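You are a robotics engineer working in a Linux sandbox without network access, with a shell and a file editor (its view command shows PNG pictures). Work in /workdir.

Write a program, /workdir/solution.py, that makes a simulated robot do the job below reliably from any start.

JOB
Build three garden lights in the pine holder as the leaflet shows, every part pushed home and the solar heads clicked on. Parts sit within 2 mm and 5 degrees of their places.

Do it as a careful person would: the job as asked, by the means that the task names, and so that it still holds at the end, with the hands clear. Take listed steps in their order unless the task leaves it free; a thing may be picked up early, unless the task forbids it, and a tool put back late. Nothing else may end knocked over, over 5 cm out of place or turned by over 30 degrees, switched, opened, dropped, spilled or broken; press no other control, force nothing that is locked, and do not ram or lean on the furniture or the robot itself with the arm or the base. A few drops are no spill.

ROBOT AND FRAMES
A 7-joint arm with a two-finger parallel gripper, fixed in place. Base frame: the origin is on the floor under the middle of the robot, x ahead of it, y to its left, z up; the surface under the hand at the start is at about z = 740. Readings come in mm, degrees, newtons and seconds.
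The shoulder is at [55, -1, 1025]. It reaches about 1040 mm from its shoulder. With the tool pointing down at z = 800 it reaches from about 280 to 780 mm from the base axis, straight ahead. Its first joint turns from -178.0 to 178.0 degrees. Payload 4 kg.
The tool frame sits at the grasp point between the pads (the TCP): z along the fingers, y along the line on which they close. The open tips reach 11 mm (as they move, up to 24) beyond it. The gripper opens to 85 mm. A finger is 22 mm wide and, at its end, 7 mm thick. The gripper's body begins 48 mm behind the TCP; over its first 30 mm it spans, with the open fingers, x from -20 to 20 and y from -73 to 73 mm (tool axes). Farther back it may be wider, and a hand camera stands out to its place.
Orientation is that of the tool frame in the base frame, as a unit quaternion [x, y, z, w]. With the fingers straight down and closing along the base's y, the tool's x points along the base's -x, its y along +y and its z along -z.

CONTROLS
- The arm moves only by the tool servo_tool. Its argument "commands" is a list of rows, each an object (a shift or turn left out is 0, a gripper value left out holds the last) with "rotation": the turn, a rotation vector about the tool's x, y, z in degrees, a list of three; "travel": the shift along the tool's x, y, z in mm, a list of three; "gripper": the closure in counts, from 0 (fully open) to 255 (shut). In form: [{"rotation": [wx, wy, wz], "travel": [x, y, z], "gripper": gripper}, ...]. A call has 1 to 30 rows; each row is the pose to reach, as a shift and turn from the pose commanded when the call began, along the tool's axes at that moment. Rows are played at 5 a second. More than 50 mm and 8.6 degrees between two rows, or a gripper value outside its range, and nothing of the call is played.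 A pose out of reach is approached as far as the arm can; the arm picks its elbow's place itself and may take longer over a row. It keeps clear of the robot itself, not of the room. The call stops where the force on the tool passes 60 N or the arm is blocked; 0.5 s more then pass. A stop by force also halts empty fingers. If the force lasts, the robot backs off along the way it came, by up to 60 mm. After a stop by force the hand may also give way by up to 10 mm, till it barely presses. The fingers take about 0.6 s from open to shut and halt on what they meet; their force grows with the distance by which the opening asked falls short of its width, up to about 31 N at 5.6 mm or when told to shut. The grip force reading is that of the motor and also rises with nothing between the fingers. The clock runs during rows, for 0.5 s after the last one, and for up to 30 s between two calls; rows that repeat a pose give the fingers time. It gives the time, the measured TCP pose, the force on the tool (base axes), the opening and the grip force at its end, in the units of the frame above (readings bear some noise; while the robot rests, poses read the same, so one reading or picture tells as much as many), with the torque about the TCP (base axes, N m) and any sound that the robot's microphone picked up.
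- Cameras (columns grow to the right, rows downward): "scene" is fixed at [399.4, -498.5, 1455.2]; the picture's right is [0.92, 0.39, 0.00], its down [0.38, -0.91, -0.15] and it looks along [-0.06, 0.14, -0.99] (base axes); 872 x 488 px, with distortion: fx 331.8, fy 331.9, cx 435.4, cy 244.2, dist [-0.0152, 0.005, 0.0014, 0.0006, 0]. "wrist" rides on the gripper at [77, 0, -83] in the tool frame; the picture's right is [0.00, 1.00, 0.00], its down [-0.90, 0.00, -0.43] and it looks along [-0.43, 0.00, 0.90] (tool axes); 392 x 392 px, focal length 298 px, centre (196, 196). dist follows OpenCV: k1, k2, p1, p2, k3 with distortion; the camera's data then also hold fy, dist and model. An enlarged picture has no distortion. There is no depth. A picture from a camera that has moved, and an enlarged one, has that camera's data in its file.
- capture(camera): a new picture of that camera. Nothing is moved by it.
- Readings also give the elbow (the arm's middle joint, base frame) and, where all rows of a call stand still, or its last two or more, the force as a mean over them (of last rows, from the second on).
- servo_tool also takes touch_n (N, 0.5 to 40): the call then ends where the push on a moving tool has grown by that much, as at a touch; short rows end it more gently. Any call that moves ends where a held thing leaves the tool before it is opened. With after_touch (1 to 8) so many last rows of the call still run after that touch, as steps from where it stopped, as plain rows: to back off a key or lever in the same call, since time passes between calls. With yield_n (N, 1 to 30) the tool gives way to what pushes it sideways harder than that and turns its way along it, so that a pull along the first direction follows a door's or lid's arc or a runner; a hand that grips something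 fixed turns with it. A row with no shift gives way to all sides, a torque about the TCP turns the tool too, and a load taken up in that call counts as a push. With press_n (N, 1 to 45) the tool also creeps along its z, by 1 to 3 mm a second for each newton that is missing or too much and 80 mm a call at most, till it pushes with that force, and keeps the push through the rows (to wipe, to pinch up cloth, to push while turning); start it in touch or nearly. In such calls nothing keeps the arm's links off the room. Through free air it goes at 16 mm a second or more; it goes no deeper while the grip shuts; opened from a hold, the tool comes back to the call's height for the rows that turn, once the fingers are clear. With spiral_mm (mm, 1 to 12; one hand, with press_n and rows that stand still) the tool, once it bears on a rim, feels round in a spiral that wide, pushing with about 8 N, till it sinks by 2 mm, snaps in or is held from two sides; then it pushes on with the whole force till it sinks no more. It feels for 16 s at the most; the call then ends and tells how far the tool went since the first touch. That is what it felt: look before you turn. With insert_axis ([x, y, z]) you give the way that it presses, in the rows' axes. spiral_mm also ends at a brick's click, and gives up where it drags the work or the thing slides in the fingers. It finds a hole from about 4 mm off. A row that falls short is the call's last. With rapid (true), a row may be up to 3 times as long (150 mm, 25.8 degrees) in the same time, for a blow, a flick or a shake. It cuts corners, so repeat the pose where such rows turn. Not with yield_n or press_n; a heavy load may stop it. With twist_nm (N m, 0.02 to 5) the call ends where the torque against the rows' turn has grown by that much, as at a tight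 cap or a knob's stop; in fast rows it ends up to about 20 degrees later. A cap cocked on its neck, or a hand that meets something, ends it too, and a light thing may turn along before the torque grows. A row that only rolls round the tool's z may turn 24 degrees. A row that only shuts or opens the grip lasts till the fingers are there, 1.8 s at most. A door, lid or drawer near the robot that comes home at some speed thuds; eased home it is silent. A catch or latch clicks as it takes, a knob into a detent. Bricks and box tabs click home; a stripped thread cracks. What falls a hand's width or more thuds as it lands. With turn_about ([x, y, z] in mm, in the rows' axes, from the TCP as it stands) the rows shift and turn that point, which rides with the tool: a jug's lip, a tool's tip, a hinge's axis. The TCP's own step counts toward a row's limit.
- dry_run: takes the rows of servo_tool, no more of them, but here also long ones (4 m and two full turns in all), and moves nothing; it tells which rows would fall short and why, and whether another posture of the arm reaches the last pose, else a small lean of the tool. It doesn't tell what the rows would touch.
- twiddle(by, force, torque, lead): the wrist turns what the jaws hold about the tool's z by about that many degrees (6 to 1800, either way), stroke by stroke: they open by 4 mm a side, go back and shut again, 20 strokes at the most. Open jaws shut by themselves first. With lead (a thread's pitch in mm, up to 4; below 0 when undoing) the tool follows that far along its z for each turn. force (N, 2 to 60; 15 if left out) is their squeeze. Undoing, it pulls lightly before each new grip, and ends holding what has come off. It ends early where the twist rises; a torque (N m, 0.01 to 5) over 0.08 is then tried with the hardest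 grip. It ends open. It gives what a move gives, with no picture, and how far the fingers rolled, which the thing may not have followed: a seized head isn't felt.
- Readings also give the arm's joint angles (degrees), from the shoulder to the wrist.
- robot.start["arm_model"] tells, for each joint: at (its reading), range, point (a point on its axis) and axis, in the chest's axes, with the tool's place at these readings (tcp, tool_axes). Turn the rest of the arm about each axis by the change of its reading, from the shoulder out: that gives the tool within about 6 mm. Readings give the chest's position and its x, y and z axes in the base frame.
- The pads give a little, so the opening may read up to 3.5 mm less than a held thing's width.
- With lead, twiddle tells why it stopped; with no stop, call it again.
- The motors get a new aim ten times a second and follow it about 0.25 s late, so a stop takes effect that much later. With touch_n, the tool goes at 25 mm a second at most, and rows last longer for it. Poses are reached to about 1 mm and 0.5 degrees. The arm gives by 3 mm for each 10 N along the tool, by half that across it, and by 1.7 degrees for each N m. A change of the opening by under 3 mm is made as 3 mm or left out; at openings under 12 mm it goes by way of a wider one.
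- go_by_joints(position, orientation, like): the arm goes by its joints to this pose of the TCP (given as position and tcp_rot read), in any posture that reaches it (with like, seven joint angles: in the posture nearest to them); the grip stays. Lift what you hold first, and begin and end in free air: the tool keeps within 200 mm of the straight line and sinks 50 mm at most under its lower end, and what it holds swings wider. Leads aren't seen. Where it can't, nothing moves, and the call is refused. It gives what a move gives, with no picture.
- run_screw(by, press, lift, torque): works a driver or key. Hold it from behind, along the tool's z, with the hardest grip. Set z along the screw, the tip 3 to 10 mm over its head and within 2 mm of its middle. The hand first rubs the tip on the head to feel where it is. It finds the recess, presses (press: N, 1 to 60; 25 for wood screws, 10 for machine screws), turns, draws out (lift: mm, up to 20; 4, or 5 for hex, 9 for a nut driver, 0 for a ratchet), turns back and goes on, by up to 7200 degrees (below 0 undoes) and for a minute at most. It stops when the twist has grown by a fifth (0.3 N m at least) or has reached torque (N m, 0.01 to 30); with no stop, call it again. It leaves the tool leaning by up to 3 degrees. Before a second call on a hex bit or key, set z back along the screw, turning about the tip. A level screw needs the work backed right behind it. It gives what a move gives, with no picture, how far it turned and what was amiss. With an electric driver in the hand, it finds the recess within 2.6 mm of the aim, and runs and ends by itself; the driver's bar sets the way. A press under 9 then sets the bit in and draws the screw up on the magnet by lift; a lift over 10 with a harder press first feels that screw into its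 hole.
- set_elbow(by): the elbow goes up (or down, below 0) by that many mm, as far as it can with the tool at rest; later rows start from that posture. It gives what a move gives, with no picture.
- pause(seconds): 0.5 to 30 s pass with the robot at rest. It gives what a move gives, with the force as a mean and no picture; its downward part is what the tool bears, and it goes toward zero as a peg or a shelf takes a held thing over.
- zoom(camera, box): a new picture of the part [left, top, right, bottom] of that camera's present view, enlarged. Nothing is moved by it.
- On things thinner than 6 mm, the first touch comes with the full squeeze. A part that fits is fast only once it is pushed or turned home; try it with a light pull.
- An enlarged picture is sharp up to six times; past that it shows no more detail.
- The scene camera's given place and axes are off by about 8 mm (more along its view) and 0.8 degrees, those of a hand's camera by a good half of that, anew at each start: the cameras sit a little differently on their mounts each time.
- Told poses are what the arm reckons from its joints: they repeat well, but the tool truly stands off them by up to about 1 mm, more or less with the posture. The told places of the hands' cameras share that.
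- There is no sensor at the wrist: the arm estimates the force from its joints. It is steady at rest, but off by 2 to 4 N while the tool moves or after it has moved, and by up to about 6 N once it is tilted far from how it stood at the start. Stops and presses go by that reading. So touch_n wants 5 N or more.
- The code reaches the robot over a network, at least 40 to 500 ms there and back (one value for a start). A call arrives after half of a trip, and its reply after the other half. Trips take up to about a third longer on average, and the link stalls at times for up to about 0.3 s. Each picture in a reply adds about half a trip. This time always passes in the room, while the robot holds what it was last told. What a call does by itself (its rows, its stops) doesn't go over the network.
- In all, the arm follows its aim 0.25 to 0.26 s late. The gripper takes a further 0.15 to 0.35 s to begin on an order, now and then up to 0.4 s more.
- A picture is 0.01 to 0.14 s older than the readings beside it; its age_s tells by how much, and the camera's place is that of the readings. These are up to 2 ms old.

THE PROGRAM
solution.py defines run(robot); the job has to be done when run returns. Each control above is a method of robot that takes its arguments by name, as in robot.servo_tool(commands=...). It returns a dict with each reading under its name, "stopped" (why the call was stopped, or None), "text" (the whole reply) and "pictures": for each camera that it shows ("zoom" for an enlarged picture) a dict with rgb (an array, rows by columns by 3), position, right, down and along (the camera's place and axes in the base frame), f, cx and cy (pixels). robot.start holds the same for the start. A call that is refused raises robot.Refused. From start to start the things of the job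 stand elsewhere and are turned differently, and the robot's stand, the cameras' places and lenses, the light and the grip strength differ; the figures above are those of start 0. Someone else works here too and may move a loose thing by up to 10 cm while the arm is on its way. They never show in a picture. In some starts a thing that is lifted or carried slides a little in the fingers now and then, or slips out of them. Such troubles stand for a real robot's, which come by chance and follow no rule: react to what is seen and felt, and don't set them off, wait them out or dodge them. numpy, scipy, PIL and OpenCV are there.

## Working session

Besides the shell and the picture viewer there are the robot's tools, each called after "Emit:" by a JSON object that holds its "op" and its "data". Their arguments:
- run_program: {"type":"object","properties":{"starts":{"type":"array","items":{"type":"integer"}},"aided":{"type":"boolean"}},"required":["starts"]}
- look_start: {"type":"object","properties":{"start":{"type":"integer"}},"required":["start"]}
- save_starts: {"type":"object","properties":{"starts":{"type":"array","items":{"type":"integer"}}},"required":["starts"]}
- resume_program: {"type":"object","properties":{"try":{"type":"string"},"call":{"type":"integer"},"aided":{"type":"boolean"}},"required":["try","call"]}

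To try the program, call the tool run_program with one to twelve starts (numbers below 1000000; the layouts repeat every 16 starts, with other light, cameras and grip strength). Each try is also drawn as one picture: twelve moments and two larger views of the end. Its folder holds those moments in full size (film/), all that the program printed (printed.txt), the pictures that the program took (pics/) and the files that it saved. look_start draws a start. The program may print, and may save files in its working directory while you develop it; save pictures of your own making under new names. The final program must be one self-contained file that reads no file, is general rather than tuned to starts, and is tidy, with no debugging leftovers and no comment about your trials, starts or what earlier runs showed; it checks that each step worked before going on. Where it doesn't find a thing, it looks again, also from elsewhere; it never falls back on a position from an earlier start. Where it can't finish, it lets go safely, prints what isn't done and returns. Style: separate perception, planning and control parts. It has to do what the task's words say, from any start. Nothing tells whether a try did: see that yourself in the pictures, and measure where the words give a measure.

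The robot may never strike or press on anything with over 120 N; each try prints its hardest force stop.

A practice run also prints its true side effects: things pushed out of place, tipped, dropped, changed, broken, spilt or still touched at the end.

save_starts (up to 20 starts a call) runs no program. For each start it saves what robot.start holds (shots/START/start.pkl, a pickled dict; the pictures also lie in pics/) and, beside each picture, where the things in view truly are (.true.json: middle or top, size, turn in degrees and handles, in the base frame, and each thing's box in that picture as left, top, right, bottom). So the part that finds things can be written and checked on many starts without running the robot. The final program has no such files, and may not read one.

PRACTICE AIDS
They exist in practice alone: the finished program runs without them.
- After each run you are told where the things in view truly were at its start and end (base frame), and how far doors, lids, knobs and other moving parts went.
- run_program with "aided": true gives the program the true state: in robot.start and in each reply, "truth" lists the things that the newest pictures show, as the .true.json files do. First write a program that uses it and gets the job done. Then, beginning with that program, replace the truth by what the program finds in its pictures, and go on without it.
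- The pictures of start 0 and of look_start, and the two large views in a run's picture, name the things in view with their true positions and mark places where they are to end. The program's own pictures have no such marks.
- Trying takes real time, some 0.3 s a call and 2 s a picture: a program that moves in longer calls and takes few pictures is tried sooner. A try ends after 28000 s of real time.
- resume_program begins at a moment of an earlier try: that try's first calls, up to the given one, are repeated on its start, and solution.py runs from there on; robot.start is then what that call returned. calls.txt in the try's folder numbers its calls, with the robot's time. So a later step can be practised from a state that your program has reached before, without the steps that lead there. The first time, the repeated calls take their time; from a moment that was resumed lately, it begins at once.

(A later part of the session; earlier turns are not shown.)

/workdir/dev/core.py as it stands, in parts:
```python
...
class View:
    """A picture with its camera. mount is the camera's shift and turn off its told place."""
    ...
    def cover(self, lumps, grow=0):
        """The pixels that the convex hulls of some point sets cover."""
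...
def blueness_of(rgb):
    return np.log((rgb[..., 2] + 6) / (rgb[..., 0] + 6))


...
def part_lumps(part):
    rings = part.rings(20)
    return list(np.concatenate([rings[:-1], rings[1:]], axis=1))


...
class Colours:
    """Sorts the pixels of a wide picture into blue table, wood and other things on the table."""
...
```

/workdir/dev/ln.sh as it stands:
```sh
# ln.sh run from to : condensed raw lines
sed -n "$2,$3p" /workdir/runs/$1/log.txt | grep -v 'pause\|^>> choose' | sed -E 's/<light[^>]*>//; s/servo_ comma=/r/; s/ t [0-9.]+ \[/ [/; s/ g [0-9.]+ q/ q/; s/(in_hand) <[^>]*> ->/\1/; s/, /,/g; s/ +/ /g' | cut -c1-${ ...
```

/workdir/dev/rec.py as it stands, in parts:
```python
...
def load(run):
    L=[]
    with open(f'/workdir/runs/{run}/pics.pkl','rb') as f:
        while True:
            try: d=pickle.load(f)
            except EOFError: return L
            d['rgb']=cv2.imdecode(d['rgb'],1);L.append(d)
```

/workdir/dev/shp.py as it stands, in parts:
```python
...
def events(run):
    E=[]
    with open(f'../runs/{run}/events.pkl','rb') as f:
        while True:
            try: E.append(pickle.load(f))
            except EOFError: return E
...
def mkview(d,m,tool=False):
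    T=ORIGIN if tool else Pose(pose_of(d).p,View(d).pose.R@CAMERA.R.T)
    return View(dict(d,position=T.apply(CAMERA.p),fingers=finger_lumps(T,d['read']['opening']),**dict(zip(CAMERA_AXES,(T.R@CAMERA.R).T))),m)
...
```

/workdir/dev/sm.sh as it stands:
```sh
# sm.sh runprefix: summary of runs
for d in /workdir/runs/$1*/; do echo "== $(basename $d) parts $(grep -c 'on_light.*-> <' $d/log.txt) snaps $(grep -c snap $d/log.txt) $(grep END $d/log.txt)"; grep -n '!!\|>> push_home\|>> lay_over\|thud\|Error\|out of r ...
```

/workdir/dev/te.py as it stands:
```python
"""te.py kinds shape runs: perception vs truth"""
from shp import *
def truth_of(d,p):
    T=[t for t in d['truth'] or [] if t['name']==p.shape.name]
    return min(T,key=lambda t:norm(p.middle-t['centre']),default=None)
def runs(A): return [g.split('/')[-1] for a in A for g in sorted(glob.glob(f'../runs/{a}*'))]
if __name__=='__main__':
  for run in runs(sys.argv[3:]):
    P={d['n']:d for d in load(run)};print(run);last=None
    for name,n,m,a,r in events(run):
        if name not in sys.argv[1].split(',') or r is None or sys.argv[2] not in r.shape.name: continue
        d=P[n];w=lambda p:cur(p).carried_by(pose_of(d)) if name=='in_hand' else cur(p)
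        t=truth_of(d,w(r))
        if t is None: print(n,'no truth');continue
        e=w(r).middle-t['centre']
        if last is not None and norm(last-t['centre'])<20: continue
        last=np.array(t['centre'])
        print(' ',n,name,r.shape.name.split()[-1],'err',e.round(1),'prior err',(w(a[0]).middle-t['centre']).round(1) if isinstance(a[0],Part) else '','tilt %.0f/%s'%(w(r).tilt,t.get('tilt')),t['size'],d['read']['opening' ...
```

```bash
cd /workdir/dev; cat > tr.py <<'E'
# tr.py RUN name..: new true places of things whose name contains one of the names
import sys,rec,numpy as np
L=rec.load(sys.argv[1]); seen={}
for d in L:
    for t in d['truth'] or []:
        n=str(t.get('name'))
        if any(k in n for k in sys.argv[2:]):
            p=np.array(t['centre'],float)
            if all(np.linalg.norm(q-p)>6 for q in seen.setdefault(n,[])):
                seen[n].append(p)
                if p[2]<830: print(d['n'],n,t['centre'],'yaw',t['yaw'],'tilt',t['tilt'])
E
python3 tr.py 035_start143 lens block | head -40; grep -n 'next_grasp\|next_stroke\|= locate\|!!\|find_near\|lay_over\|in_hand' ../runs/035_start143/log.txt | awk -F: '$1>860' | sed -E 's/<light[^>]*>//; s/ +/ /g' | cut -c1-190
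```

```text
1 ribbed lens [373.0, -324.0, 762.0] yaw -7.0 tilt 0
1 ribbed lens [377.0, -201.0, 762.0] yaw 138.0 tilt 0
1 ribbed lens [493.0, -297.0, 762.0] yaw 79.0 tilt 0
20 dish block [600.0, -470.0, 751.0] yaw -90.0 tilt 0
503 ribbed lens [185.0, -81.0, 70.0] yaw 12.0 tilt 86
810 dish block [346.0, -289.0, 751.0] yaw 135.0 tilt 0
871: = next_grasp -> <hold c98 <[ 595.6 -397. 775.5] yaw-90 lean-9> <lens m[ 595.7 -379.4 770. ] t99.0 y-90>> 0.9s
876: = locate <lens m[ 595.7 -379.4 770. ] t99.0 y-90> 0.65 -> None lens99:0.26 0.1s
879: = find_near <lens m[ 595.7 -379.4 770. ] t99.0 y-90> -> None lens128:0.61 lens125:0.60 lens98:0.54 16.0s
880:!! fetch the ribbed lens is not where it was
896: = next_grasp -> <hold c90 <[ 600.1 -396. 774.3] yaw90 lean12> <lens m[ 600.1 -377.8 765.7] t88.2 y-90>> 0.7s
901: = locate <lens m[ 600.1 -377.8 765.7] t88.2 y-90> 0.65 -> <lens m[ 601. -376.3 765.8] t88.1 y-91> lens88:0.67 0.1s
902: = find_near <lens m[ 600.1 -377.8 765.7] t88.2 y-90> -> <lens m[ 601. -376.3 765.8] t88.1 y-91> lens88:0.67 0.1s
911: = locate <lens m[ 601. -376.3 765.8] t88.1 y-91> -> <lens m[ 600.4 -376.4 765.7] t88.0 y-91> lens88:0.54 0.1s
916: = in_hand <lens m[16.5 -0.1 13.4] t103.8 y-180> -> <lens m[16.3 -0.1 13.5] t104.0 y-180> 0.9s
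927: = in_hand <lens m[16.3 -0.1 13.5] t104.0 y-180> -> <lens m[16.2 0. 13.5] t104.4 y-180> 1.0s
942: = in_hand <lens m[16.2 0. 13.5] t104.4 y-180> -> <lens m[16.3 -0. 13.4] t104.2 y-180> 0.9s
946: = in_hand <lens m[16.3 -0. 13.4] t104.2 y-180> -> <lens m[16.3 -0.1 13.5] t104.4 y-180> 0.9s
952: = in_hand <lens m[16.3 -0.1 13.5] t104.4 y-180> -> <lens m[16.3 -0.2 13.4] t104.8 y-180> 0.9s
958: = in_hand <lens m[16.3 -0.2 13.4] t104.8 y-180> -> <lens m[16.3 -0.3 13.1] t104.9 y180> 1.0s
968: = in_hand <lens m[16.3 -0.3 13.1] t104.9 y180> -> <lens m[16.5 -0.4 13.1] t105.1 y-180> 0.9s
974: = in_hand <lens m[16.5 -0.4 13.1] t105.1 y-180> -> <lens m[16.6 -0.4 13. ] t105.4 y180> 0.8s
980: = in_hand <lens m[16.6 -0.4 13. ] t105.4 y180> -> <lens m[17.1 -0.5 12.2] t106.3 y180> 0.8s
988:>> lay_over 
993: = in_hand <lens m[17.1 -0.5 12.2] t106.3 y180> -> <lens m[17.4 -0.3 10.6] t104.8 y180> 0.8s
1008: = next_grasp -> <hold c28 <[ 397. -341. 773.1] yaw-45 lean36> <lens m[ 412. -356. 764.9] t84.5 y135>> 1.0s
1016: = locate <lens m[ 412. -356. 764.9] t84.5 y135> 0.65 -> None lens85:0.49 0.1s
1019: = find_near <lens m[ 412. -356. 764.9] t84.5 y135> -> None lens100:0.61 lens110:0.51 lens91:0.50 6.9s
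1020:!! fetch the ribbed lens is not where it was
1182: = next_grasp -> None 0.3s
1184: = next_stroke -> None 0.0s
1185:!! fetch no ribbed lens could be gripped
1270: = next_grasp -> <hold c37 <[ 399.1 -342.9 794.8] yaw-51 lean39> <lens m[ 412.8 -359.7 789. ] t91.9 y129>> 0.9s
1278: = locate <lens m[ 412.8 -359.7 789. ] t91.9 y129> 0.65 -> None lens92:0.35 0.1s
1281: = find_near <lens m[ 412.8 -359.7 789. ] t91.9 y129> -> None lens99:0.59 lens110:0.51 lens96:0.51 13.8s
1282:!! fetch the ribbed lens is not where it was
1408: = next_grasp -> None 0.4s
1410: = next_stroke -> None 0.0s
1411:!! fetch no ribbed lens could be gripped
1539: = next_grasp -> None 0.4s
1541: = next_stroke -> None 0.0s
1542:!! fetch no ribbed lens could be gripped
1667: = next_grasp -> None 0.3s
1669: = next_stroke -> None 0.0s
1670:!! fetch no ribbed lens could be gripped
1804: = next_grasp -> <hold c56 <[ 396.8 -341.3 796.5] yaw-50 lean12> <lens m[ 408.5 -355.2 789.2] t92.4 y130>> 1.8s
1808: = locate <lens m[ 408.5 -355.2 789.2] t92.4 y130> 0.65 -> None lens92:0.44 0.1s
1811: = find_near <lens m[ 408.5 -355.2 789.2] t92.4 y130> -> None lens81:0.54 lens89:0.53 lens89:0.53 23.5s
1812:!! fetch the ribbed lens is not where it was
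```

View /workdir/runs/035_start143/film.png

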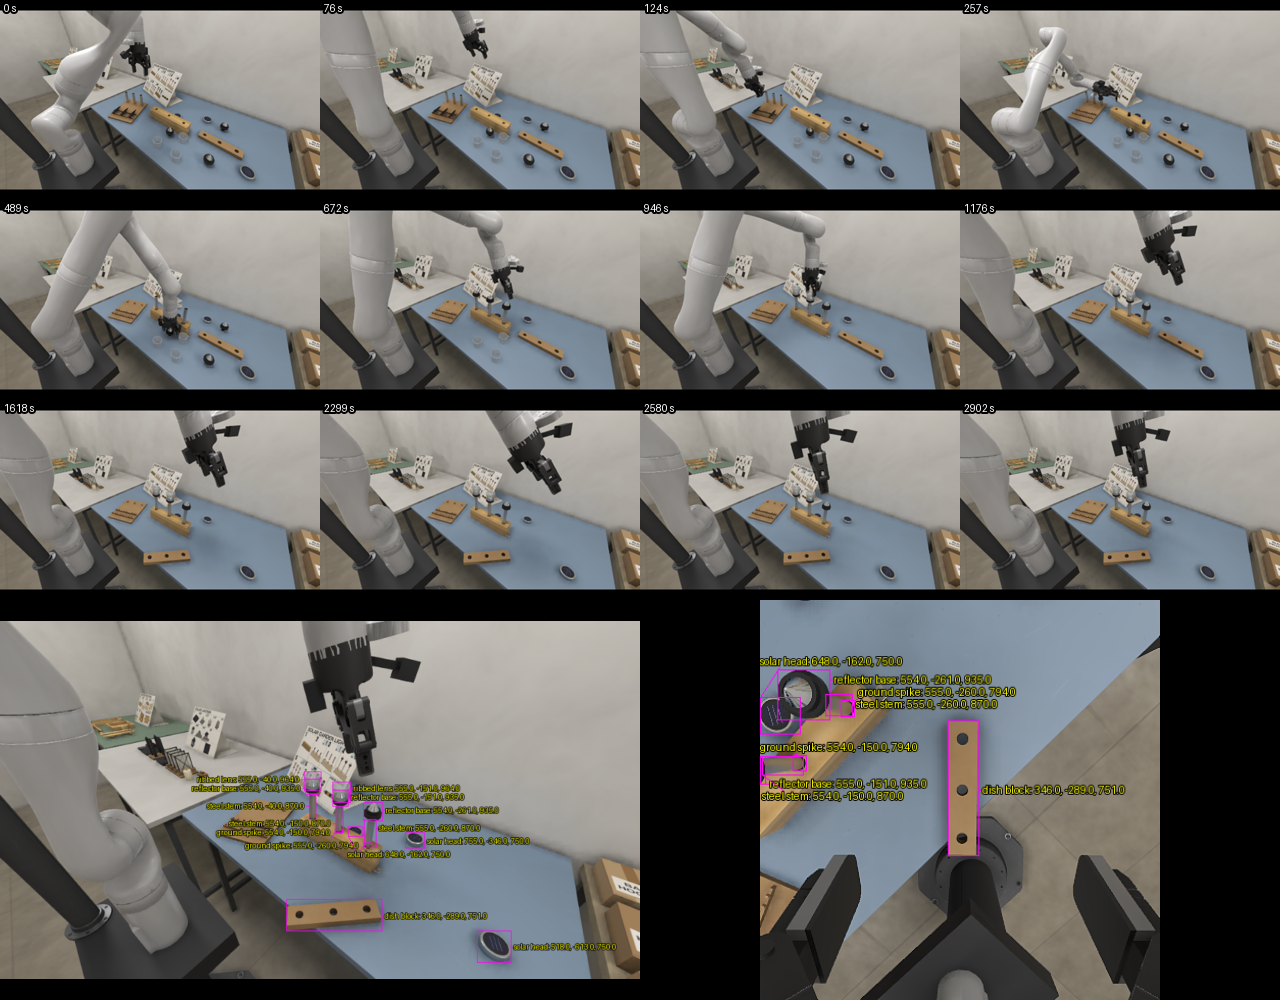

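```bash
cd /workdir/dev; cat ir2.py; cat ir3.py; cat ir.py | head -50; cat q1.py; cat q11.py
```

```text
"""identify regression on cached cases"""
from ps import *
BS={n:B for n,B,K in benches()};R=[]
for i,(run,n,trays,tb,v,place,truth,names) in enumerate(pickle.load(open('ir_cases.pkl','rb'))):
    if i%2!=int(sys.argv[1]): continue
    B=BS[int(run.split('start')[1])%16];B.loose=[];B.missed=[];B.table_blueness=tb
    for nm in names:
        x=identify(B,v,place,[SH[nm]],TOPPLED)
        if x.part is None: continue
        t=truth_of(dict(truth=truth),x.part);ok=t is not None and norm(x.part.middle-t['centre'])<6 and (abs(x.part.tilt-(t.get('tilt') or 0))<8 or 'spike' in nm)
        near=min(truth,key=lambda t:norm((x.part.middle-t['centre'])[:2]),default=dict(name='-',centre=0*X))
        R.append((run,n,nm,round(x.part.tilt),x.quality,ok,i,x.part,near['name'] if norm((near['centre']-x.part.middle)[:2])<50 else '-'))
pickle.dump(R,open(f'/tmp/is{sys.argv[1]}.pkl','wb'))
from ps import *
C=pickle.load(open('ir_cases.pkl','rb'));BS={n:B for n,B,K in benches()}
R=sum((pickle.load(open(f'/tmp/is{i}.pkl','rb')) for i in (0,1)),[]);D=collections.defaultdict(list)
np.set_printoptions(precision=2)
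def fill(r):
    run,n,trays,tb,v,place,truth,names=C[r[6]];p=cur(r[7]);M=Matcher(v,place,BS[int(run.split('start')[1])%16].hidden_in(v))
    tint=blueness_of(cv2.GaussianBlur(M.colours,(0,0),1.5))-tb;light=M.colours.mean(2);light/=np.percentile(light[~M.hidden],70)
    fg=(tint<-.1)&(tint>WOOD_TINT)|(light<.4)
    ins=v.cover(part_lumps(p));ring=grown(ins,9*M.scale)&~grown(ins,2*M.scale)&~M.hidden
    return fg[ins&~M.hidden].mean(),fg[ring].mean()
for r in R: D[r[2][-4:],int(round(r[3]/90))*90,bool(r[5])].append((r[4],*(fill(r) if len(sys.argv)>1 else (0,0)),r))
for k in sorted(D):
    L=sorted(D[k],key=lambda x:x[0]+.3*(x[1]-2*x[2]));A=np.array([x[:3] for x in L])
    print(*k,len(L),*[f'{nm}{np.percentile(A[:,j],[0,50,100])}' for j,nm in enumerate(('q','in','out')) if A[:,j].any()],' '.join(f'({x[3][0][2]}{x[3][0][-2:]}:{x[3][1]} {x[0]:.2f} {x[1]:.1f} {x[2]:.1f} {x[3][8][-4:]})' for x in (L[:3] if k[2] else L[-3:])))
"""identify regression: true toppled parts and phantoms.  ir.py part(0/1)"""
from ps import *
BS={n:B for n,B,K in benches()}
def cases():
    for run in runs(['023_start7','023_start80','024','019_start69','019_start64','022_start75']):
        L=load(run);P={d['n']:d for d in L};B=BS[int(run.split('start')[1])%16];seen=[]
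        tb=np.median([Colours(View(d)).table_blueness for d in [d for d in L if d['cam']=='wrist'][:5]])
        for name,n,m,a,r in events(run):
            if name!='identify' or a[1]!=1: continue
            d=P[n];key=np.r_[a[0],d['read']['position']]
            if any(norm(key-k)<30 for k in seen): continue
            seen.append(key);B.loose=[];B.missed=[];B.table_blueness=tb
            yield run,n,B,mkview(d,m),a[0],d
def texture(v,p):
    M=Matcher(v,p.middle);ins=shrunk(v.cover(part_lumps(p)),2*M.scale)
    s=norm(M.slopes[M.FINE].mean(-1),axis=-1);return np.median(s[ins]) if ins.any() else 0,np.median(s)
if __name__=='__main__':
  R=[]
  for i,(run,n,B,v,place,d) in enumerate(cases()):
    if i%2!=int(sys.argv[1]): continue
    for sh in (SPIKE,STEM,LENS,HEAD):
        x=identify(B,v,place,[sh],TOPPLED)
        if x.part is None or x.quality<.3: continue
        t=truth_of(d,x.part);ok=t is not None and norm(x.part.middle-t['centre'])<6 and (abs(x.part.tilt-(t.get('tilt') or 0))<8 or sh is SPIKE)
        near=min(d['truth'],key=lambda t:norm((x.part.middle-t['centre'])[:2]),default=dict(name='-'))['name']
        R.append((run,n,sh.name,round(x.part.tilt),x.quality,ok,*texture(v,x.part),near,x.part.middle))
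  pickle.dump(R,open(f'/tmp/ir{sys.argv[1]}.pkl','wb'))
"""collect all in_hand / on_light / locate events with truth into one file"""
from rp import *
out=[]
for run in runs(['01[3789]','02','03']):
    try: P={d['n']:d for d in load(run)};E=events(run)
    except Exception as e: print(run,e);continue
    for name,n,m,a,r in E:
        if name in('in_hand','on_light','locate') and n in P and P[n]['truth']:
            d=dict(P[n]);d['rgb']=cv2.imencode('.png',d['rgb'])[1]
            def raw(x):
                if isinstance(x,Part): return ('P',x.shape.name,x.foot,x.axis,getattr(x,'grip',0))
                if isinstance(x,Light): return ('L',x.hole,[raw(p) for p in x.parts])
            out.append((run,name,n,m,raw(a[0]),raw(r),d))
for k in('in_hand','on_light','locate'):
    o=[x for x in out if x[1]==k];print(k,len(o));pickle.dump(o,open(f'/tmp/{k}.pkl','wb'))
"""second look: for hover looks of toppled or weakly matched parts, what the TOPPLED and PROPPED tiers give"""
from q2 import *
from ps import benches
BS={n:B for n,B,K in benches()};k=0;seen=set()
if len(sys.argv)>2: object.__setattr__(REFLECTOR,'rests',(0,59.5,90,114))
for run,n,m,a,sh,r0_,d in cases('locate','base'):
    if int(run[:3])<22 or d['read']['position'][2]-a.waist[2]<55: continue
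    if len(sys.argv)>2 and run!='034_start121': continue
    Q.clear();r=FE(d,m).locate(a)
    if r is None: continue
    q=[x for x in Q if x.part.foot is r.foot][0].quality
    if q>.62: continue
    k+=1
    if k%2!=int(sys.argv[1]) and len(sys.argv)<3: continue
    B=BS[int(run.split('start')[1])%16];B.loose=[];B.missed=[];v=mkview(d,m);B.table_blueness=Colours(v).table_blueness
    t=truth_of(d,r);s=f"{run} {n} {sh.name[-5:]} true t{t.get('tilt')} | loc q{q:.2f} t{r.tilt:.0f} e{norm(r.middle-t['centre']):.1f}"
    for mn in (1,2):
        x=identify(B,v,a.middle,[sh],mn)
        s+=' | -' if x.part is None else f" | q{x.quality:.2f} t{x.part.tilt:.0f} e{norm(x.part.middle-t['centre']):.1f}"
    print(s,flush=True)
```

```bash
cd /workdir/dev; sh sm.sh 035_start136; python3 tr.py 035_start136 lens; grep -n 'next_grasp\|next_stroke\|!!\|find_near\|lay_over\| loose' ../runs/035_start136/log.txt | awk -F: '$1>480' | sed -E 's/<light[^>]*>//; s/<head[^>]*>//g; s/ +/ /g' | cut -c1-170 | head -50
```

```text
== 035_start136 parts 15 snaps 3 END real 1271 sim 1688.5
491:>> lay_over 
648:#553 go_by_ t 1035.1 [467.3, -498.6, 1046.5] the held thing left the tool; the commanded pose is now the  {'heard': 'thud'}
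649:!! insert the arm was stopped on its way
718:!! fetch no ribbed lens could be gripped
736:!! fetch no ribbed lens could be gripped
753:!! fetch no ribbed lens could be gripped
777:!! fetch no ribbed lens could be gripped
799:!! fetch no ribbed lens could be gripped
1 ribbed lens [494.0, -534.0, 762.0] yaw -141.0 tilt 0
1 ribbed lens [236.0, -328.0, 762.0] yaw -70.0 tilt 0
1 ribbed lens [492.0, -743.0, 762.0] yaw 154.0 tilt 0
560 ribbed lens [463.0, -469.0, 764.0] yaw -44.0 tilt 86
648 ribbed lens [391.0, -554.0, 764.0] yaw -78.0 tilt 86
663 ribbed lens [364.0, -602.0, 764.0] yaw -80.0 tilt 86
491:>> lay_over 
506: = next_grasp -> <hold c28 <[ 173.1 -528. 772.1] yaw-75 lean-24> <base m[ 172. -524. 763.9] t90.0 y-75>> 0.7s
515: = find_near <base m[ 172. -524. 763.9] t90.0 y-75> -> <base m[ 172. -523.6 763.8] t89.8 y-75> base90:0.82 0.1s
566: = next_grasp -> <hold c0 <[ 236.1 -328.4 787.2] yaw-60 lean0> <lens m[ 236.1 -328.4 762.5] t0.1 y99>> 0.8s
575: = find_near <lens m[ 236.1 -328.4 762.5] t0.1 y99> -> <lens m[ 235.8 -327.7 762.7] t0.1 y87> lens0:0.78 0.1s
625: = next_grasp -> <hold c0 <[ 493.7 -534.1 787.1] yaw-45 lean0> <lens m[ 493.7 -534.1 762.4] t0.2 y-72>> 0.4s
630: = find_near <lens m[ 493.7 -534.1 762.4] t0.2 y-72> -> <lens m[ 493.6 -533.8 762.5] t0.0 y150> lens0:0.75 0.1s
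649:!! insert the arm was stopped on its way
659: loose <lens m[ 491.8 -744. 762.4] t0.3 y-38> <lens m[ 463.1 -469.3 764.9] t84.6 y-130>
661: = next_grasp -> <hold c20 <[ 489.5 -740. 785.7] yaw-60 lean35> <lens m[ 491.8 -744. 762.4] t0.3 y-38>> 0.4s
667: = find_near <lens m[ 491.8 -744. 762.4] t0.3 y-38> -> <lens m[ 491.5 -743.2 762.7] t0.3 y-37> lens0:0.86 0.1s
715: = next_grasp -> None 1.8s
717: = next_stroke -> None 14.3s
718:!! fetch no ribbed lens could be gripped
731: loose <lens m[ 462.6 -469.8 764.9] t84.5 y-130>
733: = next_grasp -> None 2.2s
735: = next_stroke -> None 17.4s
736:!! fetch no ribbed lens could be gripped
748: loose <lens m[ 459.8 -467.7 764.8] t84.4 y-129>
750: = next_grasp -> None 2.4s
752: = next_stroke -> None 14.6s
753:!! fetch no ribbed lens could be gripped
765: loose <lens m[ 463. -469.7 764.9] t84.4 y-130>
767: = next_grasp -> None 2.0s
769: = next_stroke -> <[ 502.5 -424.2 770. ] yaw-35 lean-15> <[ 424.5 -535.6 770. ] yaw-35 lean-15> 13.0s
777:!! fetch no ribbed lens could be gripped
787: loose <lens m[ 390.3 -554.9 764.9] t84.6 y-164>
789: = next_grasp -> None 2.3s
791: = next_stroke -> <[ 423.7 -509.5 770. ] yaw-30 lean-15> <[ 390.7 -566.7 770. ] yaw-30 lean-15> 11.9s
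799:!! fetch no ribbed lens could be gripped
811: loose <lens m[ 363.7 -602.4 766.5] t96.7 y-162>
813: = next_grasp -> <hold c50 <[ 344.1 -608.7 771.7] yaw-162 lean-30> <lens m[ 363.7 -602.4 766.5] t96.7 y-162>> 0.4s
821: = find_near <lens m[ 363.7 -602.4 766.5] t96.7 y-162> -> <lens m[ 363.7 -602.5 764.7] t84.8 y-165> lens89:0.54 lens81:0.48 lens73:0.41 13.4s
822: = next_grasp -> <hold c57 <[ 342.8 -608. 772.6] yaw-165 lean-39> <lens m[ 363.7 -602.5 764.7] t84.8 y-165>> 0.4s
828: = find_near <lens m[ 363.7 -602.5 764.7] t84.8 y-165> -> <lens m[ 363.5 -602.5 764.6] t84.9 y-166> lens88:0.56 lens81:0.50 lens109:0.37 14.0s
874: = next_grasp -> <hold c1 <[ 75.6 -621.1 762.4] yaw-90 lean0> > 1.1s
880: = find_near -> head0:0.81 0.1s
926: = next_grasp -> <hold c3 <[ 257.7 -439.2 763.5] yaw-75 lean7> > 0.8s
931: = find_near -> head0:0.87 0.1s
978: = next_grasp -> <hold c6 <[ -33.1 -748.6 764.6] yaw-90 lean14> > 0.3s
982: = find_near -> head0:0.85 0.1s
```

```bash
cd /workdir/dev; cat src/c_planning.py | sed -n 1,330p
```

```text
# ======================================================================================
# Planning: reach, clearance, routes and grasps
# ======================================================================================

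class Kinematics:
    """The arm with its elbow up, which leaves six joints and a closed solution."""
    FLIP = np.diag([-1.0, -1.0, 1.0])
    SPARE = np.array([5.0, 5.0, 0.0, 3.0, 5.0, 5.0, 12.0])
    SWING = np.array([55.0, 50.0, 50.0, 60.0, 90.0, 80.0, 120.0])       # the most in one go
    BENT = 15.0             # a wrist bent by less than this is nearly straight

    def __init__(self, start):
        model = start["arm_model"]
        points = np.array(model["point"])
        self.shoulder = np.array([*points[0, :2], points[1, 2]]) + start["chest position"]
        self.upper = norm(points[3] - points[1])
        self.fore = norm(points[5] - points[3])
        self.hand = norm(model["tcp"] - points[5])
        self.limits = np.array(model["range"])[:, 1] - self.SPARE
        self.longest = self.upper + self.fore - 7.0

    def wrist(self, pose):
        return pose.p - self.hand * pose.R[:, 2]

    def elbow(self, joints):
        return self.shoulder + rot_z(joints[0]) @ rot_y(joints[1]) @ UP * self.upper

    def forward(self, joints):
        forearm = rot_z(joints[0]) @ rot_y(joints[1]) @ rot_z(-joints[2]) @ rot_y(joints[3])
        axes = forearm @ rot_z(-joints[4]) @ rot_y(joints[5]) @ rot_z(-joints[6]) @ self.FLIP
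        return Pose(self.elbow(joints) + self.fore * forearm[:, 2] + self.hand * axes[:, 2], axes)

    def nearest_joints(self, pose):
        """Joint angles for a pose, in range or not."""
        arm = self.wrist(pose) - self.shoulder
        cosine = (arm @ arm - self.upper ** 2 - self.fore ** 2) / (2 * self.upper * self.fore)
        bend = acos(min(1.0, max(-1.0, cosine)))
        pitch = (atan2(hypot(arm[0], arm[1]), arm[2])
                 - atan2(self.fore * sin(bend), self.upper + self.fore * cos(bend)))
        rest = (rot_z(bearing(arm)) @ rot_y(degrees(pitch + bend))).T @ pose.R @ self.FLIP
        roll = wrap(bearing(rest[:, 2]), 180.0)
        rest = rot_z(-roll) @ rest
        nod = degrees(atan2(rest[0, 2], rest[2, 2]))
        spin = bearing((rot_y(-nod) @ rest)[:, 0])
        return np.array([bearing(arm), degrees(pitch), 0.0, degrees(bend), -roll, nod, -spin])

    def joints(self, pose):
        """Joint angles for a pose, or None if it is out of reach."""
        if norm(self.wrist(pose) - self.shoulder) > self.longest + 0.5:
            return None
        joints = self.nearest_joints(pose)
        return joints if np.all(np.abs(joints) <= self.limits) else None

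    def drawn_in(self, pose):
        """The pose, shifted level towards the shoulder if it lies too far out."""
        arm = self.wrist(pose) - self.shoulder
        excess = hypot(arm[0], arm[1]) - sqrt(max(self.longest ** 2 - arm[2] ** 2, 0.0))
        return pose.moved(-max(excess, 0.0) * heading(bearing(arm)))

    def swings(self, first, last):
        """Postures on the way to another, in swings that can also be followed by rows.

        The pose does not fix the roll of a straight wrist. So the wrist bends through only
        while it is rolled level, and rolls in short swings while it is nearly straight.
        """
        stops = [first, last]
        if first[5] * last[5] < 0:
            for nod in self.BENT * np.sign([last[5], first[5]]):
                share = np.clip((nod - first[5]) / (last[5] - first[5]), 0, 1)
                *arm, roll, _, spin = first + share * (last - first)
                stops.insert(1, np.clip([*arm, 0.0, nod, roll + spin], -self.limits, self.limits))
        postures = []
        for a, b in zip(stops, stops[1:]):
            count = max(np.max(np.abs(b - a) / self.SWING),
                        abs(b[4] - a[4]) / (2 * max(min(abs(a[5]), abs(b[5])), self.BENT)))
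            postures += list(np.linspace(a, b, int(count) + 2)[1:])
        return postures


class Obstacles:
    """The table with the boxes and round parts on it, for telling clearances."""

    def __init__(self, boxes, parts):
        self.boxes = list(boxes)
        self.middles = np.array([part.middle for part in parts]).reshape(-1, 3)
        self.axes = np.array([part.axis for part in parts]).reshape(-1, 3)
        self.radii = np.array([part.shape.radius for part in parts])
        self.halves = np.array([part.shape.length / 2 for part in parts])

    def clearance(self, spheres):
        """The least gap between the spheres and the things on the table."""
        points, gaps = spheres[:, :3], np.full(len(spheres), 500.0)
        for box in self.boxes:
            beyond = np.abs((points - box.pose.p) @ box.pose.R) - box.half
            gaps = np.minimum(gaps, self._distance(beyond))
        if len(self.radii):
            offsets = points[:, None] - self.middles
            along = np.einsum("ijk,jk->ij", offsets, self.axes)
            across = np.sqrt(np.abs(np.einsum("ijk,ijk->ij", offsets, offsets) - along ** 2))
            beyond = np.stack([across - self.radii, np.abs(along) - self.halves], axis=-1)
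            gaps = np.minimum(gaps, self._distance(beyond).min(axis=1))
        return float((gaps - spheres[:, 3]).min())

    def room(self, place):
        """How far the table is free round a place."""
        return self.clearance(np.array([[*place[:2], TABLE_Z + 10, 0.0]]))

    @staticmethod
    def _distance(beyond):
        return norm(np.maximum(beyond, 0.0), axis=-1) + np.minimum(beyond.max(axis=-1), 0.0)


class Body:
    """What moves with the tool: the hand at an opening and the part that it holds."""

    def __init__(self, kinematics, opening, held=None):
        self.kinematics = kinematics
        self.spheres = hand_spheres(round(opening))
        if held is not None:
            skin = held.skin(10)
            self.spheres = np.vstack([self.spheres, np.column_stack([skin, np.ones(len(skin))])])

    def gap_to(self, part):
        """The least gap to a part (tool frame)."""
        return Obstacles([], [part]).clearance(self.spheres)

    def has_room_for(self, held):
        """Whether a part between the fingers stays clear of the rest of the hand."""
        return Obstacles([], [held]).clearance(self.spheres[self.spheres[:, 3] > 1]) > 1

    def clearance(self, joints, obstacles):
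        """The least gap to anything. The table's height is sure, so its gap counts more."""
        pose = self.kinematics.forward(joints)
        forearm = np.linspace(self.kinematics.wrist(pose), self.kinematics.elbow(joints), 8)
        spheres = np.block([[pose.apply(self.spheres[:, :3]), self.spheres[:, 3:]],
                            [forearm, np.full((8, 1), 46.0)]])
        over_table = spheres[:, 2] - spheres[:, 3] - TABLE_Z
        over_table *= np.where(spheres[:, 3] > 1, 1.0, 10.0)
        return min(obstacles.clearance(spheres), over_table.min())

    def cost(self, poses, obstacles):
        """How awkward the worst of some poses is; infinite if one is out of reach or too tight."""
        worst = 0.0
        for pose in poses:
            joints = self.kinematics.joints(pose)
            gap = -1.0 if joints is None else self.clearance(joints, obstacles)
            if gap < 2.5:
                return np.inf
            bend, roll, nod, spin = np.abs(joints[3:])
            worst = max(worst, max(22 - gap, 0) ** 2 / 6 + max(30 - bend, bend - 138, 0)
                        + max(roll - 50, 0) + max(nod - 105, 0) + max(15 - nod, 0) * (1 + roll / 40)
                        + 0.04 * spin + max(spin - 125, 0) + 3 * max(joints[0] - MAST_BEARING, 0))
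        return worst


class Route:
    """A way by the joints from a posture through some poses, with the gaps along it."""
    STEP = np.array([1.2, 1.2, 2.0, 1.5, 3.0, 2.5, 6.0])

    def __init__(self, posture, stops, body, obstacles):
        kinematics = body.kinematics
        self.stops, self.postures = stops, [posture]
        for stop in stops:
            joints = kinematics.nearest_joints(kinematics.drawn_in(stop))
            joints = np.clip(joints, -kinematics.limits - 2, kinematics.limits + 2)
            if stop is not stops[-1]:
                joints[5] = np.copysign(max(abs(joints[5]), kinematics.BENT), joints[5])
            self.postures += kinematics.swings(self.postures[-1], joints)
        self.gaps = np.array([
            body.clearance(joints, obstacles) for a, b in zip(self.postures, self.postures[1:])
            for joints in np.linspace(a, b, int(np.max(np.abs(b - a) / self.STEP)) + 2)])
        self.risk = np.exp(-self.gaps / 3).sum()

    def keeps(self, gap):
        """Whether it keeps so far from everything, or about as far as its ends do."""
        return self.gaps.min() >= min(self.gaps[0], self.gaps[-1], gap) - 2.0


def plan_route(posture, goal, body, obstacles):
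    """The postures along a clear way to a pose, or None.

    The lowest clear way up, across and down is taken. Failing that, the highest one is bent
    here and there for as long as that helps.
    """
    start = body.kinematics.forward(posture)
    low, high = sorted((start.p[2], goal.p[2]))
    for height in np.arange(low, max(high, 1130) + 36, 35):
        tops = [end.moved((height - end.p[2]) * UP) for end in (start, goal) if height > end.p[2]]
        route = Route(posture, tops + [goal], body, obstacles)
        if route.keeps(25):
            return route.postures[1:]
    stops = [start.towards(tops[0], 0.3), *tops, goal.towards(tops[1], 0.3), goal]
    route, dice = Route(posture, stops, body, obstacles), np.random.default_rng(0)
    for index in [0, 1, 2, 3] * 40:
        if route.keeps(15):
            break
        stops = list(route.stops)
        stops[index] = Pose(stops[index].p + dice.normal(0, 20, 3),
                            rotation(dice.normal(0, 7, 3)) @ stops[index].R)
        route = min(route, Route(posture, stops, body, obstacles), key=lambda way: way.risk)
    return route.postures[1:] if route.keeps(5) else None


@dataclass(frozen=True, eq=False)
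class Hold:
    """A pose of the tool with a part between the fingers."""
    cost: float
    pose: Pose
    part: Part
    opening: float = FULL_OPENING       # with which the fingers come down round it

    @property
    def held(self):
        """The part in the tool frame."""
        return self.part.carried_by(self.pose.inverse())

    def is_like(self, other):
        shift, turn = self.pose.step_to(other.pose)
        return norm(shift) < 15 and norm(turn) < 25

    def fingers_pass(self):
        """Whether the fingers come down clear of the part and then shut on nothing wider."""
        lifts = np.outer(np.arange(0, 48, 6), self.pose.R[2])
        x, y, z = (self.held.skin(24) - lifts[:, None]).T
        between = (np.abs(x) < PAD_HALF_WIDTH + 2) & (z < tip_reach(self.opening) + 2.5)
        widths = 2 * np.max(np.abs(y) * between, axis=0)
        return widths[0] < self.part.width + 5 and widths.max() < self.opening - 3


def pad_point(part, axes, opening):
    """Where on the pads a part's waist is to sit (tool frame), for a tool with these axes.

    The fingers keep off what the part rests on, or would rest on if it is a head laid flat.
    """
    drop = (part.lowest - part.waist[2]) * UP
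    if part.shape is HEAD:
        drop = max(part.foot, part.top, key=lambda end: end @ axes[:, 2]) - part.waist
    down = unit(drop) @ axes
    room = norm(drop) - 2.5 - abs(down[1]) * (opening / 2 + 7)

    def deepest(x):
        return (room - abs(down[0]) * PAD_HALF_WIDTH + down[0] * x) / max(down[2], 0.01)

    if part.shape is SPIKE and part.grip == 0:
        x, depth = 5.0 * np.sign(part.axis @ axes[:, 0]), 8.5
    else:
        x, depth = np.clip(14 * down[0], -5.5, 5.5) if deepest(0.0) < 13 else 0.0, 13.0
    depth = min(depth, deepest(x))
    return np.array([x, 0.0, tip_reach(part.width - 2) - depth]) if depth > 4 else None


def pose_with(held, part, closing):
    """The tool pose that puts a held part in a place, with the fingers closing along a line."""
    def frame(axis, side):
        side = unit(side - (side @ axis) * axis)
        return np.column_stack([np.cross(side, axis), side, axis])

    axes = frame(part.axis, closing) @ frame(held.axis, Y).T
    return Pose(part.foot - axes @ held.foot, axes)


def pose_for(held, part, yaw):
    """The same, with the fingers level and the camera's side towards yaw."""
    return pose_with(held, part, heading(yaw - 90))


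def yaw_of(pose):
    return bearing(pose.R[:, 1]) + 90


class Planner:
    """Chooses how to grip a part and how to set it in its place."""
    HOVER = 80.0
    CLOSE = 110.0           # within this of a light, the light is in the hand's way
    DEAD_END = 1000.0       # the cost of laying a part so that it cannot go straight on
    YAWS = np.arange(0, 360, 15)

    def __init__(self, kinematics, bench):
        self.kinematics, self.bench = kinematics, bench

    def obstacles(self, without=()):
        parts = [part for part in self.bench.parts if not any(map(part.is_at, without))]
        return Obstacles([MAST_HEAD] + self.bench.furniture + self.bench.trays, parts)

    def over(self, pose, height=HOVER):
        return self.kinematics.drawn_in(pose.moved(height * UP))

    def way_up(self, pose):
        return [pose, self.over(pose, self.HOVER / 2), self.over(pose)]

    def grasps(self, part, without=(), snug=False, for_fitting=False):
        """The ways to take a part, the easiest first. Snug ones leave the fingers little room."""
        if 4 < part.tilt < 176:
            yaws = bearing(part.axis) + np.array([0, 180])
            choices = product(yaws, range(-60, 61, 3), (0, -10, 10, -20, 20))
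        else:
            choices = product(self.YAWS, range(-42, 50, 7), (0,))
        obstacles = self.obstacles([part, *without])
        parts = [each for each in part.by_each_grip() if not (for_fitting and each.grip)]
        holds = []
        for part, (yaw, lean, roll) in product(parts, choices):
            opening = part.width + 9 if snug else part.shape.free_opening
            axes = rotation(roll * part.axis) @ tool_axes(yaw, lean)
            point = pad_point(part, axes, opening)
            if point is None:
                continue
            hold = Hold(0.3 * abs(lean) + 0.004 * lean ** 2 + 4 * abs(roll) + 15 * part.grip,
                        Pose(part.waist - axes @ point, axes), part, opening)
            body = Body(self.kinematics, opening)
            misses = sum(map(hold.is_like, self.bench.missed))
            if misses < 2 and body.has_room_for(hold.held) and hold.fingers_pass():
                cost = hold.cost + 60 * misses + body.cost(self.way_up(hold.pose), obstacles)
                holds.append(replace(hold, cost=cost))
        return sorted((hold for hold in holds if hold.cost < np.inf), key=lambda hold: hold.cost)

    def seating_pose(self, held, light, yaw):
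        """Where to let go of a held part: at home, or as deep as the fingers can follow it."""
        pose = pose_for(held, light.seat(), yaw)
        pads = hand_spheres(round(held.shape.width))
        lowest = pose.apply(pads[pads[:, 3] == 0, :3])[:, 2].min()
        return pose.moved(max(light.hole[2] + 4 - lowest, 0.0) * UP)

    def seating(self, held, light, yaws=YAWS, without=()):
        """The easiest way to set a held part on a light; its cost is infinite if none works."""
        panel_unseen = held.shape is HEAD and held.tilt < 142
        if held.shape is not light.needs or held.grip or panel_unseen:
            return Hold(np.inf, None, held)
        body = Body(self.kinematics, held.shape.free_opening)
        obstacles = self.obstacles([*light.parts[-1:], *without])
```

```bash
cd /workdir/dev; cat src/c_planning.py | sed -n '331,$p'
```

```text
        holds = []
        for yaw in yaws:
            pose = self.seating_pose(held, light, yaw)
            cost = body.cost([pose, pose.moved(self.HOVER * UP)], obstacles)
            lean = angle_between(pose.R[:, 2], -UP)
            holds.append(Hold(cost + 0.004 * lean ** 2, pose, held.carried_by(pose)))
        return min(holds, key=lambda hold: hold.cost)

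    def direct_grasp(self, part, light, without=(), snug=False):
        """The easiest grasp from which a part can go straight onto a light, or None."""
        if part.shape is HEAD and part.is_lying:
            return None
        best, seatings = Hold(np.inf, None, part), {}
        for grasp in self.grasps(part, without, snug, for_fitting=True):
            if grasp.cost > best.cost:
                break
            key = tuple(grasp.held.axis.round(2))
            if key not in seatings:
                seatings[key] = self.seating(grasp.held, light, without=[part, *without]).cost
            if grasp.cost + seatings[key] < best.cost:
                best = replace(grasp, cost=grasp.cost + seatings[key])
        return best if best.cost < np.inf else None

    def cost_of_using(self, part, light, without):
        """The cost of fitting a part or, failing that, of taking it to turn it nearer upright."""
        direct = self.direct_grasp(part, light, without)
        if direct is not None:
            return direct.cost
        return self.DEAD_END + min((grasp.cost + 3 * max(135 - grasp.held.tilt, 0)
                                    for grasp in self.grasps(part, without)), default=np.inf)

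    def drawback(self, place, room):
        """How hard to reach and how cramped a place on the table is."""
        return 0.3 * abs(norm((place - self.kinematics.shoulder)[:2]) - 560) - min(room, 130)

    def free_places(self, without=()):
        """A few places on the table that have room round them and are easy to reach."""
        obstacles = self.obstacles(without)

        def rank(place):
            gaps = [norm((place - other)[:2]) for other in self.bench.unclear]
            return self.drawback(place, min(gaps + [obstacles.room(place)]))

        places = []
        for place in sorted(self.bench.places, key=rank)[:60]:
            if all(norm(place - other) > 70 for other in places):
                places.append(place)
        return places[:6]

    def set_downs(self, held, tilt, places, without=()):
        """The ways to lay a held part on the table at a tilt, the easiest first."""
        body = Body(self.kinematics, held.shape.free_opening)
        obstacles = self.obstacles(without)
        holds = []
        for place, yaw, flip in product(places, self.YAWS, (0, 180) if tilt % 180 else (0,)):
            part = resting(held.shape, tilt, yaw, TABLE_Z).moved(place)
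            pose = pose_for(held, part, yaw + flip)
            room = obstacles.clearance(np.array([[*part.middle, held.shape.length / 2 + 20]]))
            lean = angle_between(pose.R[:, 2], -UP)
            if lean < 68 and room > 10:
                cost = 0.004 * lean ** 2 + 3 * max(lean - 50, 0)
                holds.append(Hold(cost + body.cost(self.way_up(pose), obstacles), pose, part))
        return sorted((hold for hold in holds if hold.cost < np.inf), key=lambda hold: hold.cost)

    def lay_overs(self, shape, light, without=()):
        """A function that tells where best to lay a held part, to be taken anew for a light."""
        later = Planner(self.kinematics, self.bench.ahead(shape))
        light = later.bench.lights[self.bench.lights.index(light)]
        places = later.free_places(without)
        tilts = [tilt for tilt in shape.rests if tilt > 0 or shape is not REFLECTOR]
        outlooks = {}

        def outlook(part):
            key = (*part.foot.round(), *part.axis.round(2))
            if key not in outlooks:
                outlooks[key] = later.cost_of_using(part, light, without)
            return outlooks[key]

        def lay_over(held):
            best = Hold(np.inf, None, held)
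            for tilt in tilts:
                for hold in self.set_downs(held, tilt, places, without)[:40:3]:
                    if hold.cost < best.cost - 30 and hold.cost + outlook(hold.part) < best.cost:
                        best = replace(hold, cost=hold.cost + outlook(hold.part))
            return best

        return lay_over

    def roundabout_grasp(self, part, light, snug=False):
        """The grasp that is best for laying a part over for a light, or None."""
        lay_over = self.lay_overs(part.shape, light, [part])
        best, tried = Hold(np.inf, None, part), set()
        for grasp in self.grasps(part, snug=snug):
            key = (grasp.part.grip, *(grasp.held.axis * 6).round())
            if key not in tried and grasp.cost < best.cost - 40:
                tried.add(key)
                cost = grasp.cost + lay_over(grasp.held).cost
                best = replace(grasp, cost=cost) if cost < best.cost else best
        return best if best.cost < np.inf else None

    def in_the_way(self, part):
        """The loose parts that leave no grasp on another; as few of the nearest as need go."""
        near = sorted((other for other in self.bench.loose if not other.is_at(part)),
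                      key=lambda other: -norm(other.middle - part.middle))[-5:]
        if not self.grasps(part, near, snug=True):
            return []
        for other in list(near):
            fewer = [each for each in near if each is not other]
            if self.grasps(part, fewer, snug=True):
                near = fewer
        return near

    def will_be_hemmed_in(self, part):
        """Whether the lights will leave no good grasp on a part by the time that it is needed."""
        later = Planner(self.kinematics, self.bench.ahead(part.shape))
        return (self.bench.distance_to_lights(part.middle) < self.CLOSE
                and all(grasp.cost > 70 for grasp in later.grasps(part)))

    def options(self, light):
        """Lists of grasps that lead on with a light, from the plainest to the last resort."""
        parts = [part for part in self.bench.loose if part.shape is light.needs]
        yield [self.roundabout_grasp(part, light) for part in self.bench.loose
               if part not in parts and self.will_be_hemmed_in(part)]
        for snug in (False, True):
            yield [self.direct_grasp(part, light, snug=snug) for part in parts]
            yield [self.roundabout_grasp(part, light, snug) for part in parts]
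        blocking = [other for part in parts for other in self.in_the_way(part)]
        for snug in (False, True):
            yield [self.roundabout_grasp(part, light, snug) for part in blocking]

    def next_grasp(self, light):
        """What to take next for a light, or None. Parts close to the lights go first."""
        def rank(grasp):
            return min(self.bench.distance_to_lights(grasp.part.middle), self.CLOSE), grasp.cost

        for grasps in self.options(light):
            if any(grasps):
                return min(filter(None, grasps), key=rank)
        return None

    def ways_out(self, part):
        """The free straight shifts of a part over the table; those to the best places first."""
        obstacles = self.obstacles([part])
        least = min(obstacles.room(part.middle), part.shape.radius) - 3

        def is_free(shift):
            way = np.linspace(part.middle, part.middle + shift, 20) * LEVEL
            return (min(map(obstacles.room, way)) > least
                    and np.any(norm(self.bench.places - way[-1], axis=1) < 45))

        def rank(shift):
            room = min(obstacles.room(end + shift) for end in (part.foot, part.middle, part.top))
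            return self.drawback(part.middle + shift, room) + 0.2 * norm(shift)

        shifts = [length * heading(yaw) for yaw in range(0, 360, 5) for length in (60, 130, 230)]
        return sorted(filter(is_free, shifts), key=rank) if part.lowest < TABLE_Z + 6 else []

    def stroke(self, part, shift):
        """The first and the last pose for shifting a part with shut fingers, or None."""
        body, way = Body(self.kinematics, 0), unit(shift)
        everything, others = self.obstacles(), self.obstacles([part])
        best, least = None, np.inf
        for side, yaw, lean in product((0, -7, 7), range(0, 360, 45), range(-45, 46, 15)):
            axes = tool_axes(bearing(way) + yaw, lean)
            tips = part.middle + side * np.cross(UP, way)
            tips[2] = TABLE_Z + 4 + PAD_HALF_WIDTH * abs(axes[2, 0])
            first = Pose(tips - tip_reach(0) * axes[:, 2], axes)
            while body.gap_to(part.carried_by(first.inverse())) < 4:
                first = first.moved(-4 * way)
            cost = body.cost(self.way_up(first), everything) + 3 * abs(side)
            if cost < least:
                poses = [first.moved(share * (shift + 6 * way)) for share in np.linspace(0, 1, 12)]
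                cost += body.cost(poses + self.way_up(poses[-1]), others)
                best, least = ((first, poses[-1]), cost) if cost < least else (best, least)
        return best

    def next_stroke(self, light):
        """A stroke that pushes a part for a light to where it can be gripped, or None."""
        for part in self.bench.loose:
            for shift in self.ways_out(part) if part.shape is light.needs else ():
                stroke = self.stroke(part, shift)
                if stroke and self.grasps(part.moved(shift), [part], snug=True):
                    return stroke
        return None

    def next_light(self):
        """Of the lights that are least far on, the one farthest from the parts that they need."""
        def rank(light):
            places = [part.middle for part in self.bench.loose if part.shape is light.needs]
            return len(light.parts), -sum(norm(light.hole - place) for place in places)

        return min(self.bench.lights, key=rank)
```

```bash
cd /workdir/dev; cat rp.py | head -60; cat > w1.py <<'E'
"""share of wood-coloured pixels inside identified parts, true against phantom"""
from rp import *
import collections
D=collections.defaultdict(list)
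for run in runs(['023','024','026','027','028','031','034','035']):
    try: L=load(run);E=events(run)
    except Exception as e: continue
    P={d['n']:d for d in L};W=[d for d in L if d['cam']=='wrist'][:5]
    if not W: continue
    tb=np.median([Colours(View(d)).table_blueness for d in W])
    for name,n,m,a,r in E:
        if name!='identify' or a[1]==0 or r.part is None or r.quality<.36 or n not in P or not P[n]['truth']: continue
        d=P[n];v=mkview(d,m);p=cur(r.part);t=truth_of(d,p);ok=t is not None and norm(p.middle-t['centre'])<12
        col=cv2.GaussianBlur(v.rgb.astype(np.float32),(0,0),1.7);tint=blueness_of(col)-tb
        ins=v.cover(part_lumps(p))
        if not ins.any(): continue
        D[p.shape.name,bool(p.is_lying),bool(ok)].append(((tint<WOOD_TINT)[ins].mean(),r.quality,run,n,np.median(tint[ins])))
for k in sorted(D):
    A=sorted(D[k]);print(k,len(A),np.percentile([a[0] for a in A],[0,10,50,90,100]).round(2),[(a[2][-3:],a[3],round(a[0],2),round(a[1],2),round(float(a[4]),2)) for a in (A[-3:] if k[2] else sorted(A,key=lambda a:-a[1])[:5])])
E
python3 w1.py 2>&1 | sed 's/np.float64//g' | cut -c1-330
```

```text
"""rp.py kinds shape runs: replay Eyes methods on stored pictures against truth"""
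from te import *
class FE(Eyes):
    def __init__(s,d,m): s.d,s.mount=d,m
    def close_up(s,place,reach,in_tool=False): return mkview(s.d,s.mount,in_tool)
def curl(l):
    L=Light(l.hole);L.parts=[cur(p) for p in l.parts];return L
def conv(x): return cur(x) if isinstance(x,Part) else curl(x) if isinstance(x,Light) else x
Q=[];r0=Matcher.refine
def rf(s,*a): r=r0(s,*a);Q.append(r);return r
Matcher.refine=rf
def replay(kinds,shape,R):
  for run in runs(R):
    P={d['n']:d for d in load(run)};E=events(run)
    for e0,(name,n,m,a,r) in zip(E,E[1:]):
        if name not in kinds: continue
        a=[conv(x) for x in a];sh=a[0].shape if isinstance(a[0],Part) else a[0].needs
        if shape not in sh.name: continue
        d=P[n];Q.clear();r=getattr(FE(d,m),name)(*a);r=r[0] if isinstance(r,tuple) else r
        if r is None: yield run,n,name,sh,None,max(q.quality for q in Q),0,0;continue
        q=[x.quality for x in Q if x.part.foot is r.foot][0]
        w=r.carried_by(pose_of(d)) if name=='in_hand' else r;t=truth_of(d,w)
        if t is not None and (name!='in_hand' or d['read']['opening']<sh.width+5): yield run,n,name,sh,w.middle-t['centre'],q,w.tilt,t.get('tilt')
if __name__=='__main__':
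    D=collections.defaultdict(list)
    for run,n,name,sh,e,q,tl,tt in replay(sys.argv[1].split(','),sys.argv[2],sys.argv[3:]):
        if e is None or abs(e).max()>1.6: print(run,n,name,sh.name,e,'q%.2f tilt %.0f/%s'%(q,tl,tt))
        if e is not None: D[name,sh.name].append([*e,q])
    for k in sorted(D): A=np.array(D[k]);print(*k,len(A),'mean',A[:,:3].mean(0),'sd',A[:,:3].std(0),'q',np.percentile(A[:,3],[0,50]))
Traceback (most recent call last):
  File "/workdir/dev/w1.py", line 12, in <module>
    if name!='identify' or a[1]==0 or r.part is None or r.quality<.36 or n not in P or not P[n]['truth']: continue
                                      ^^^^^^
AttributeError: 'Part' object has no attribute 'part'
```

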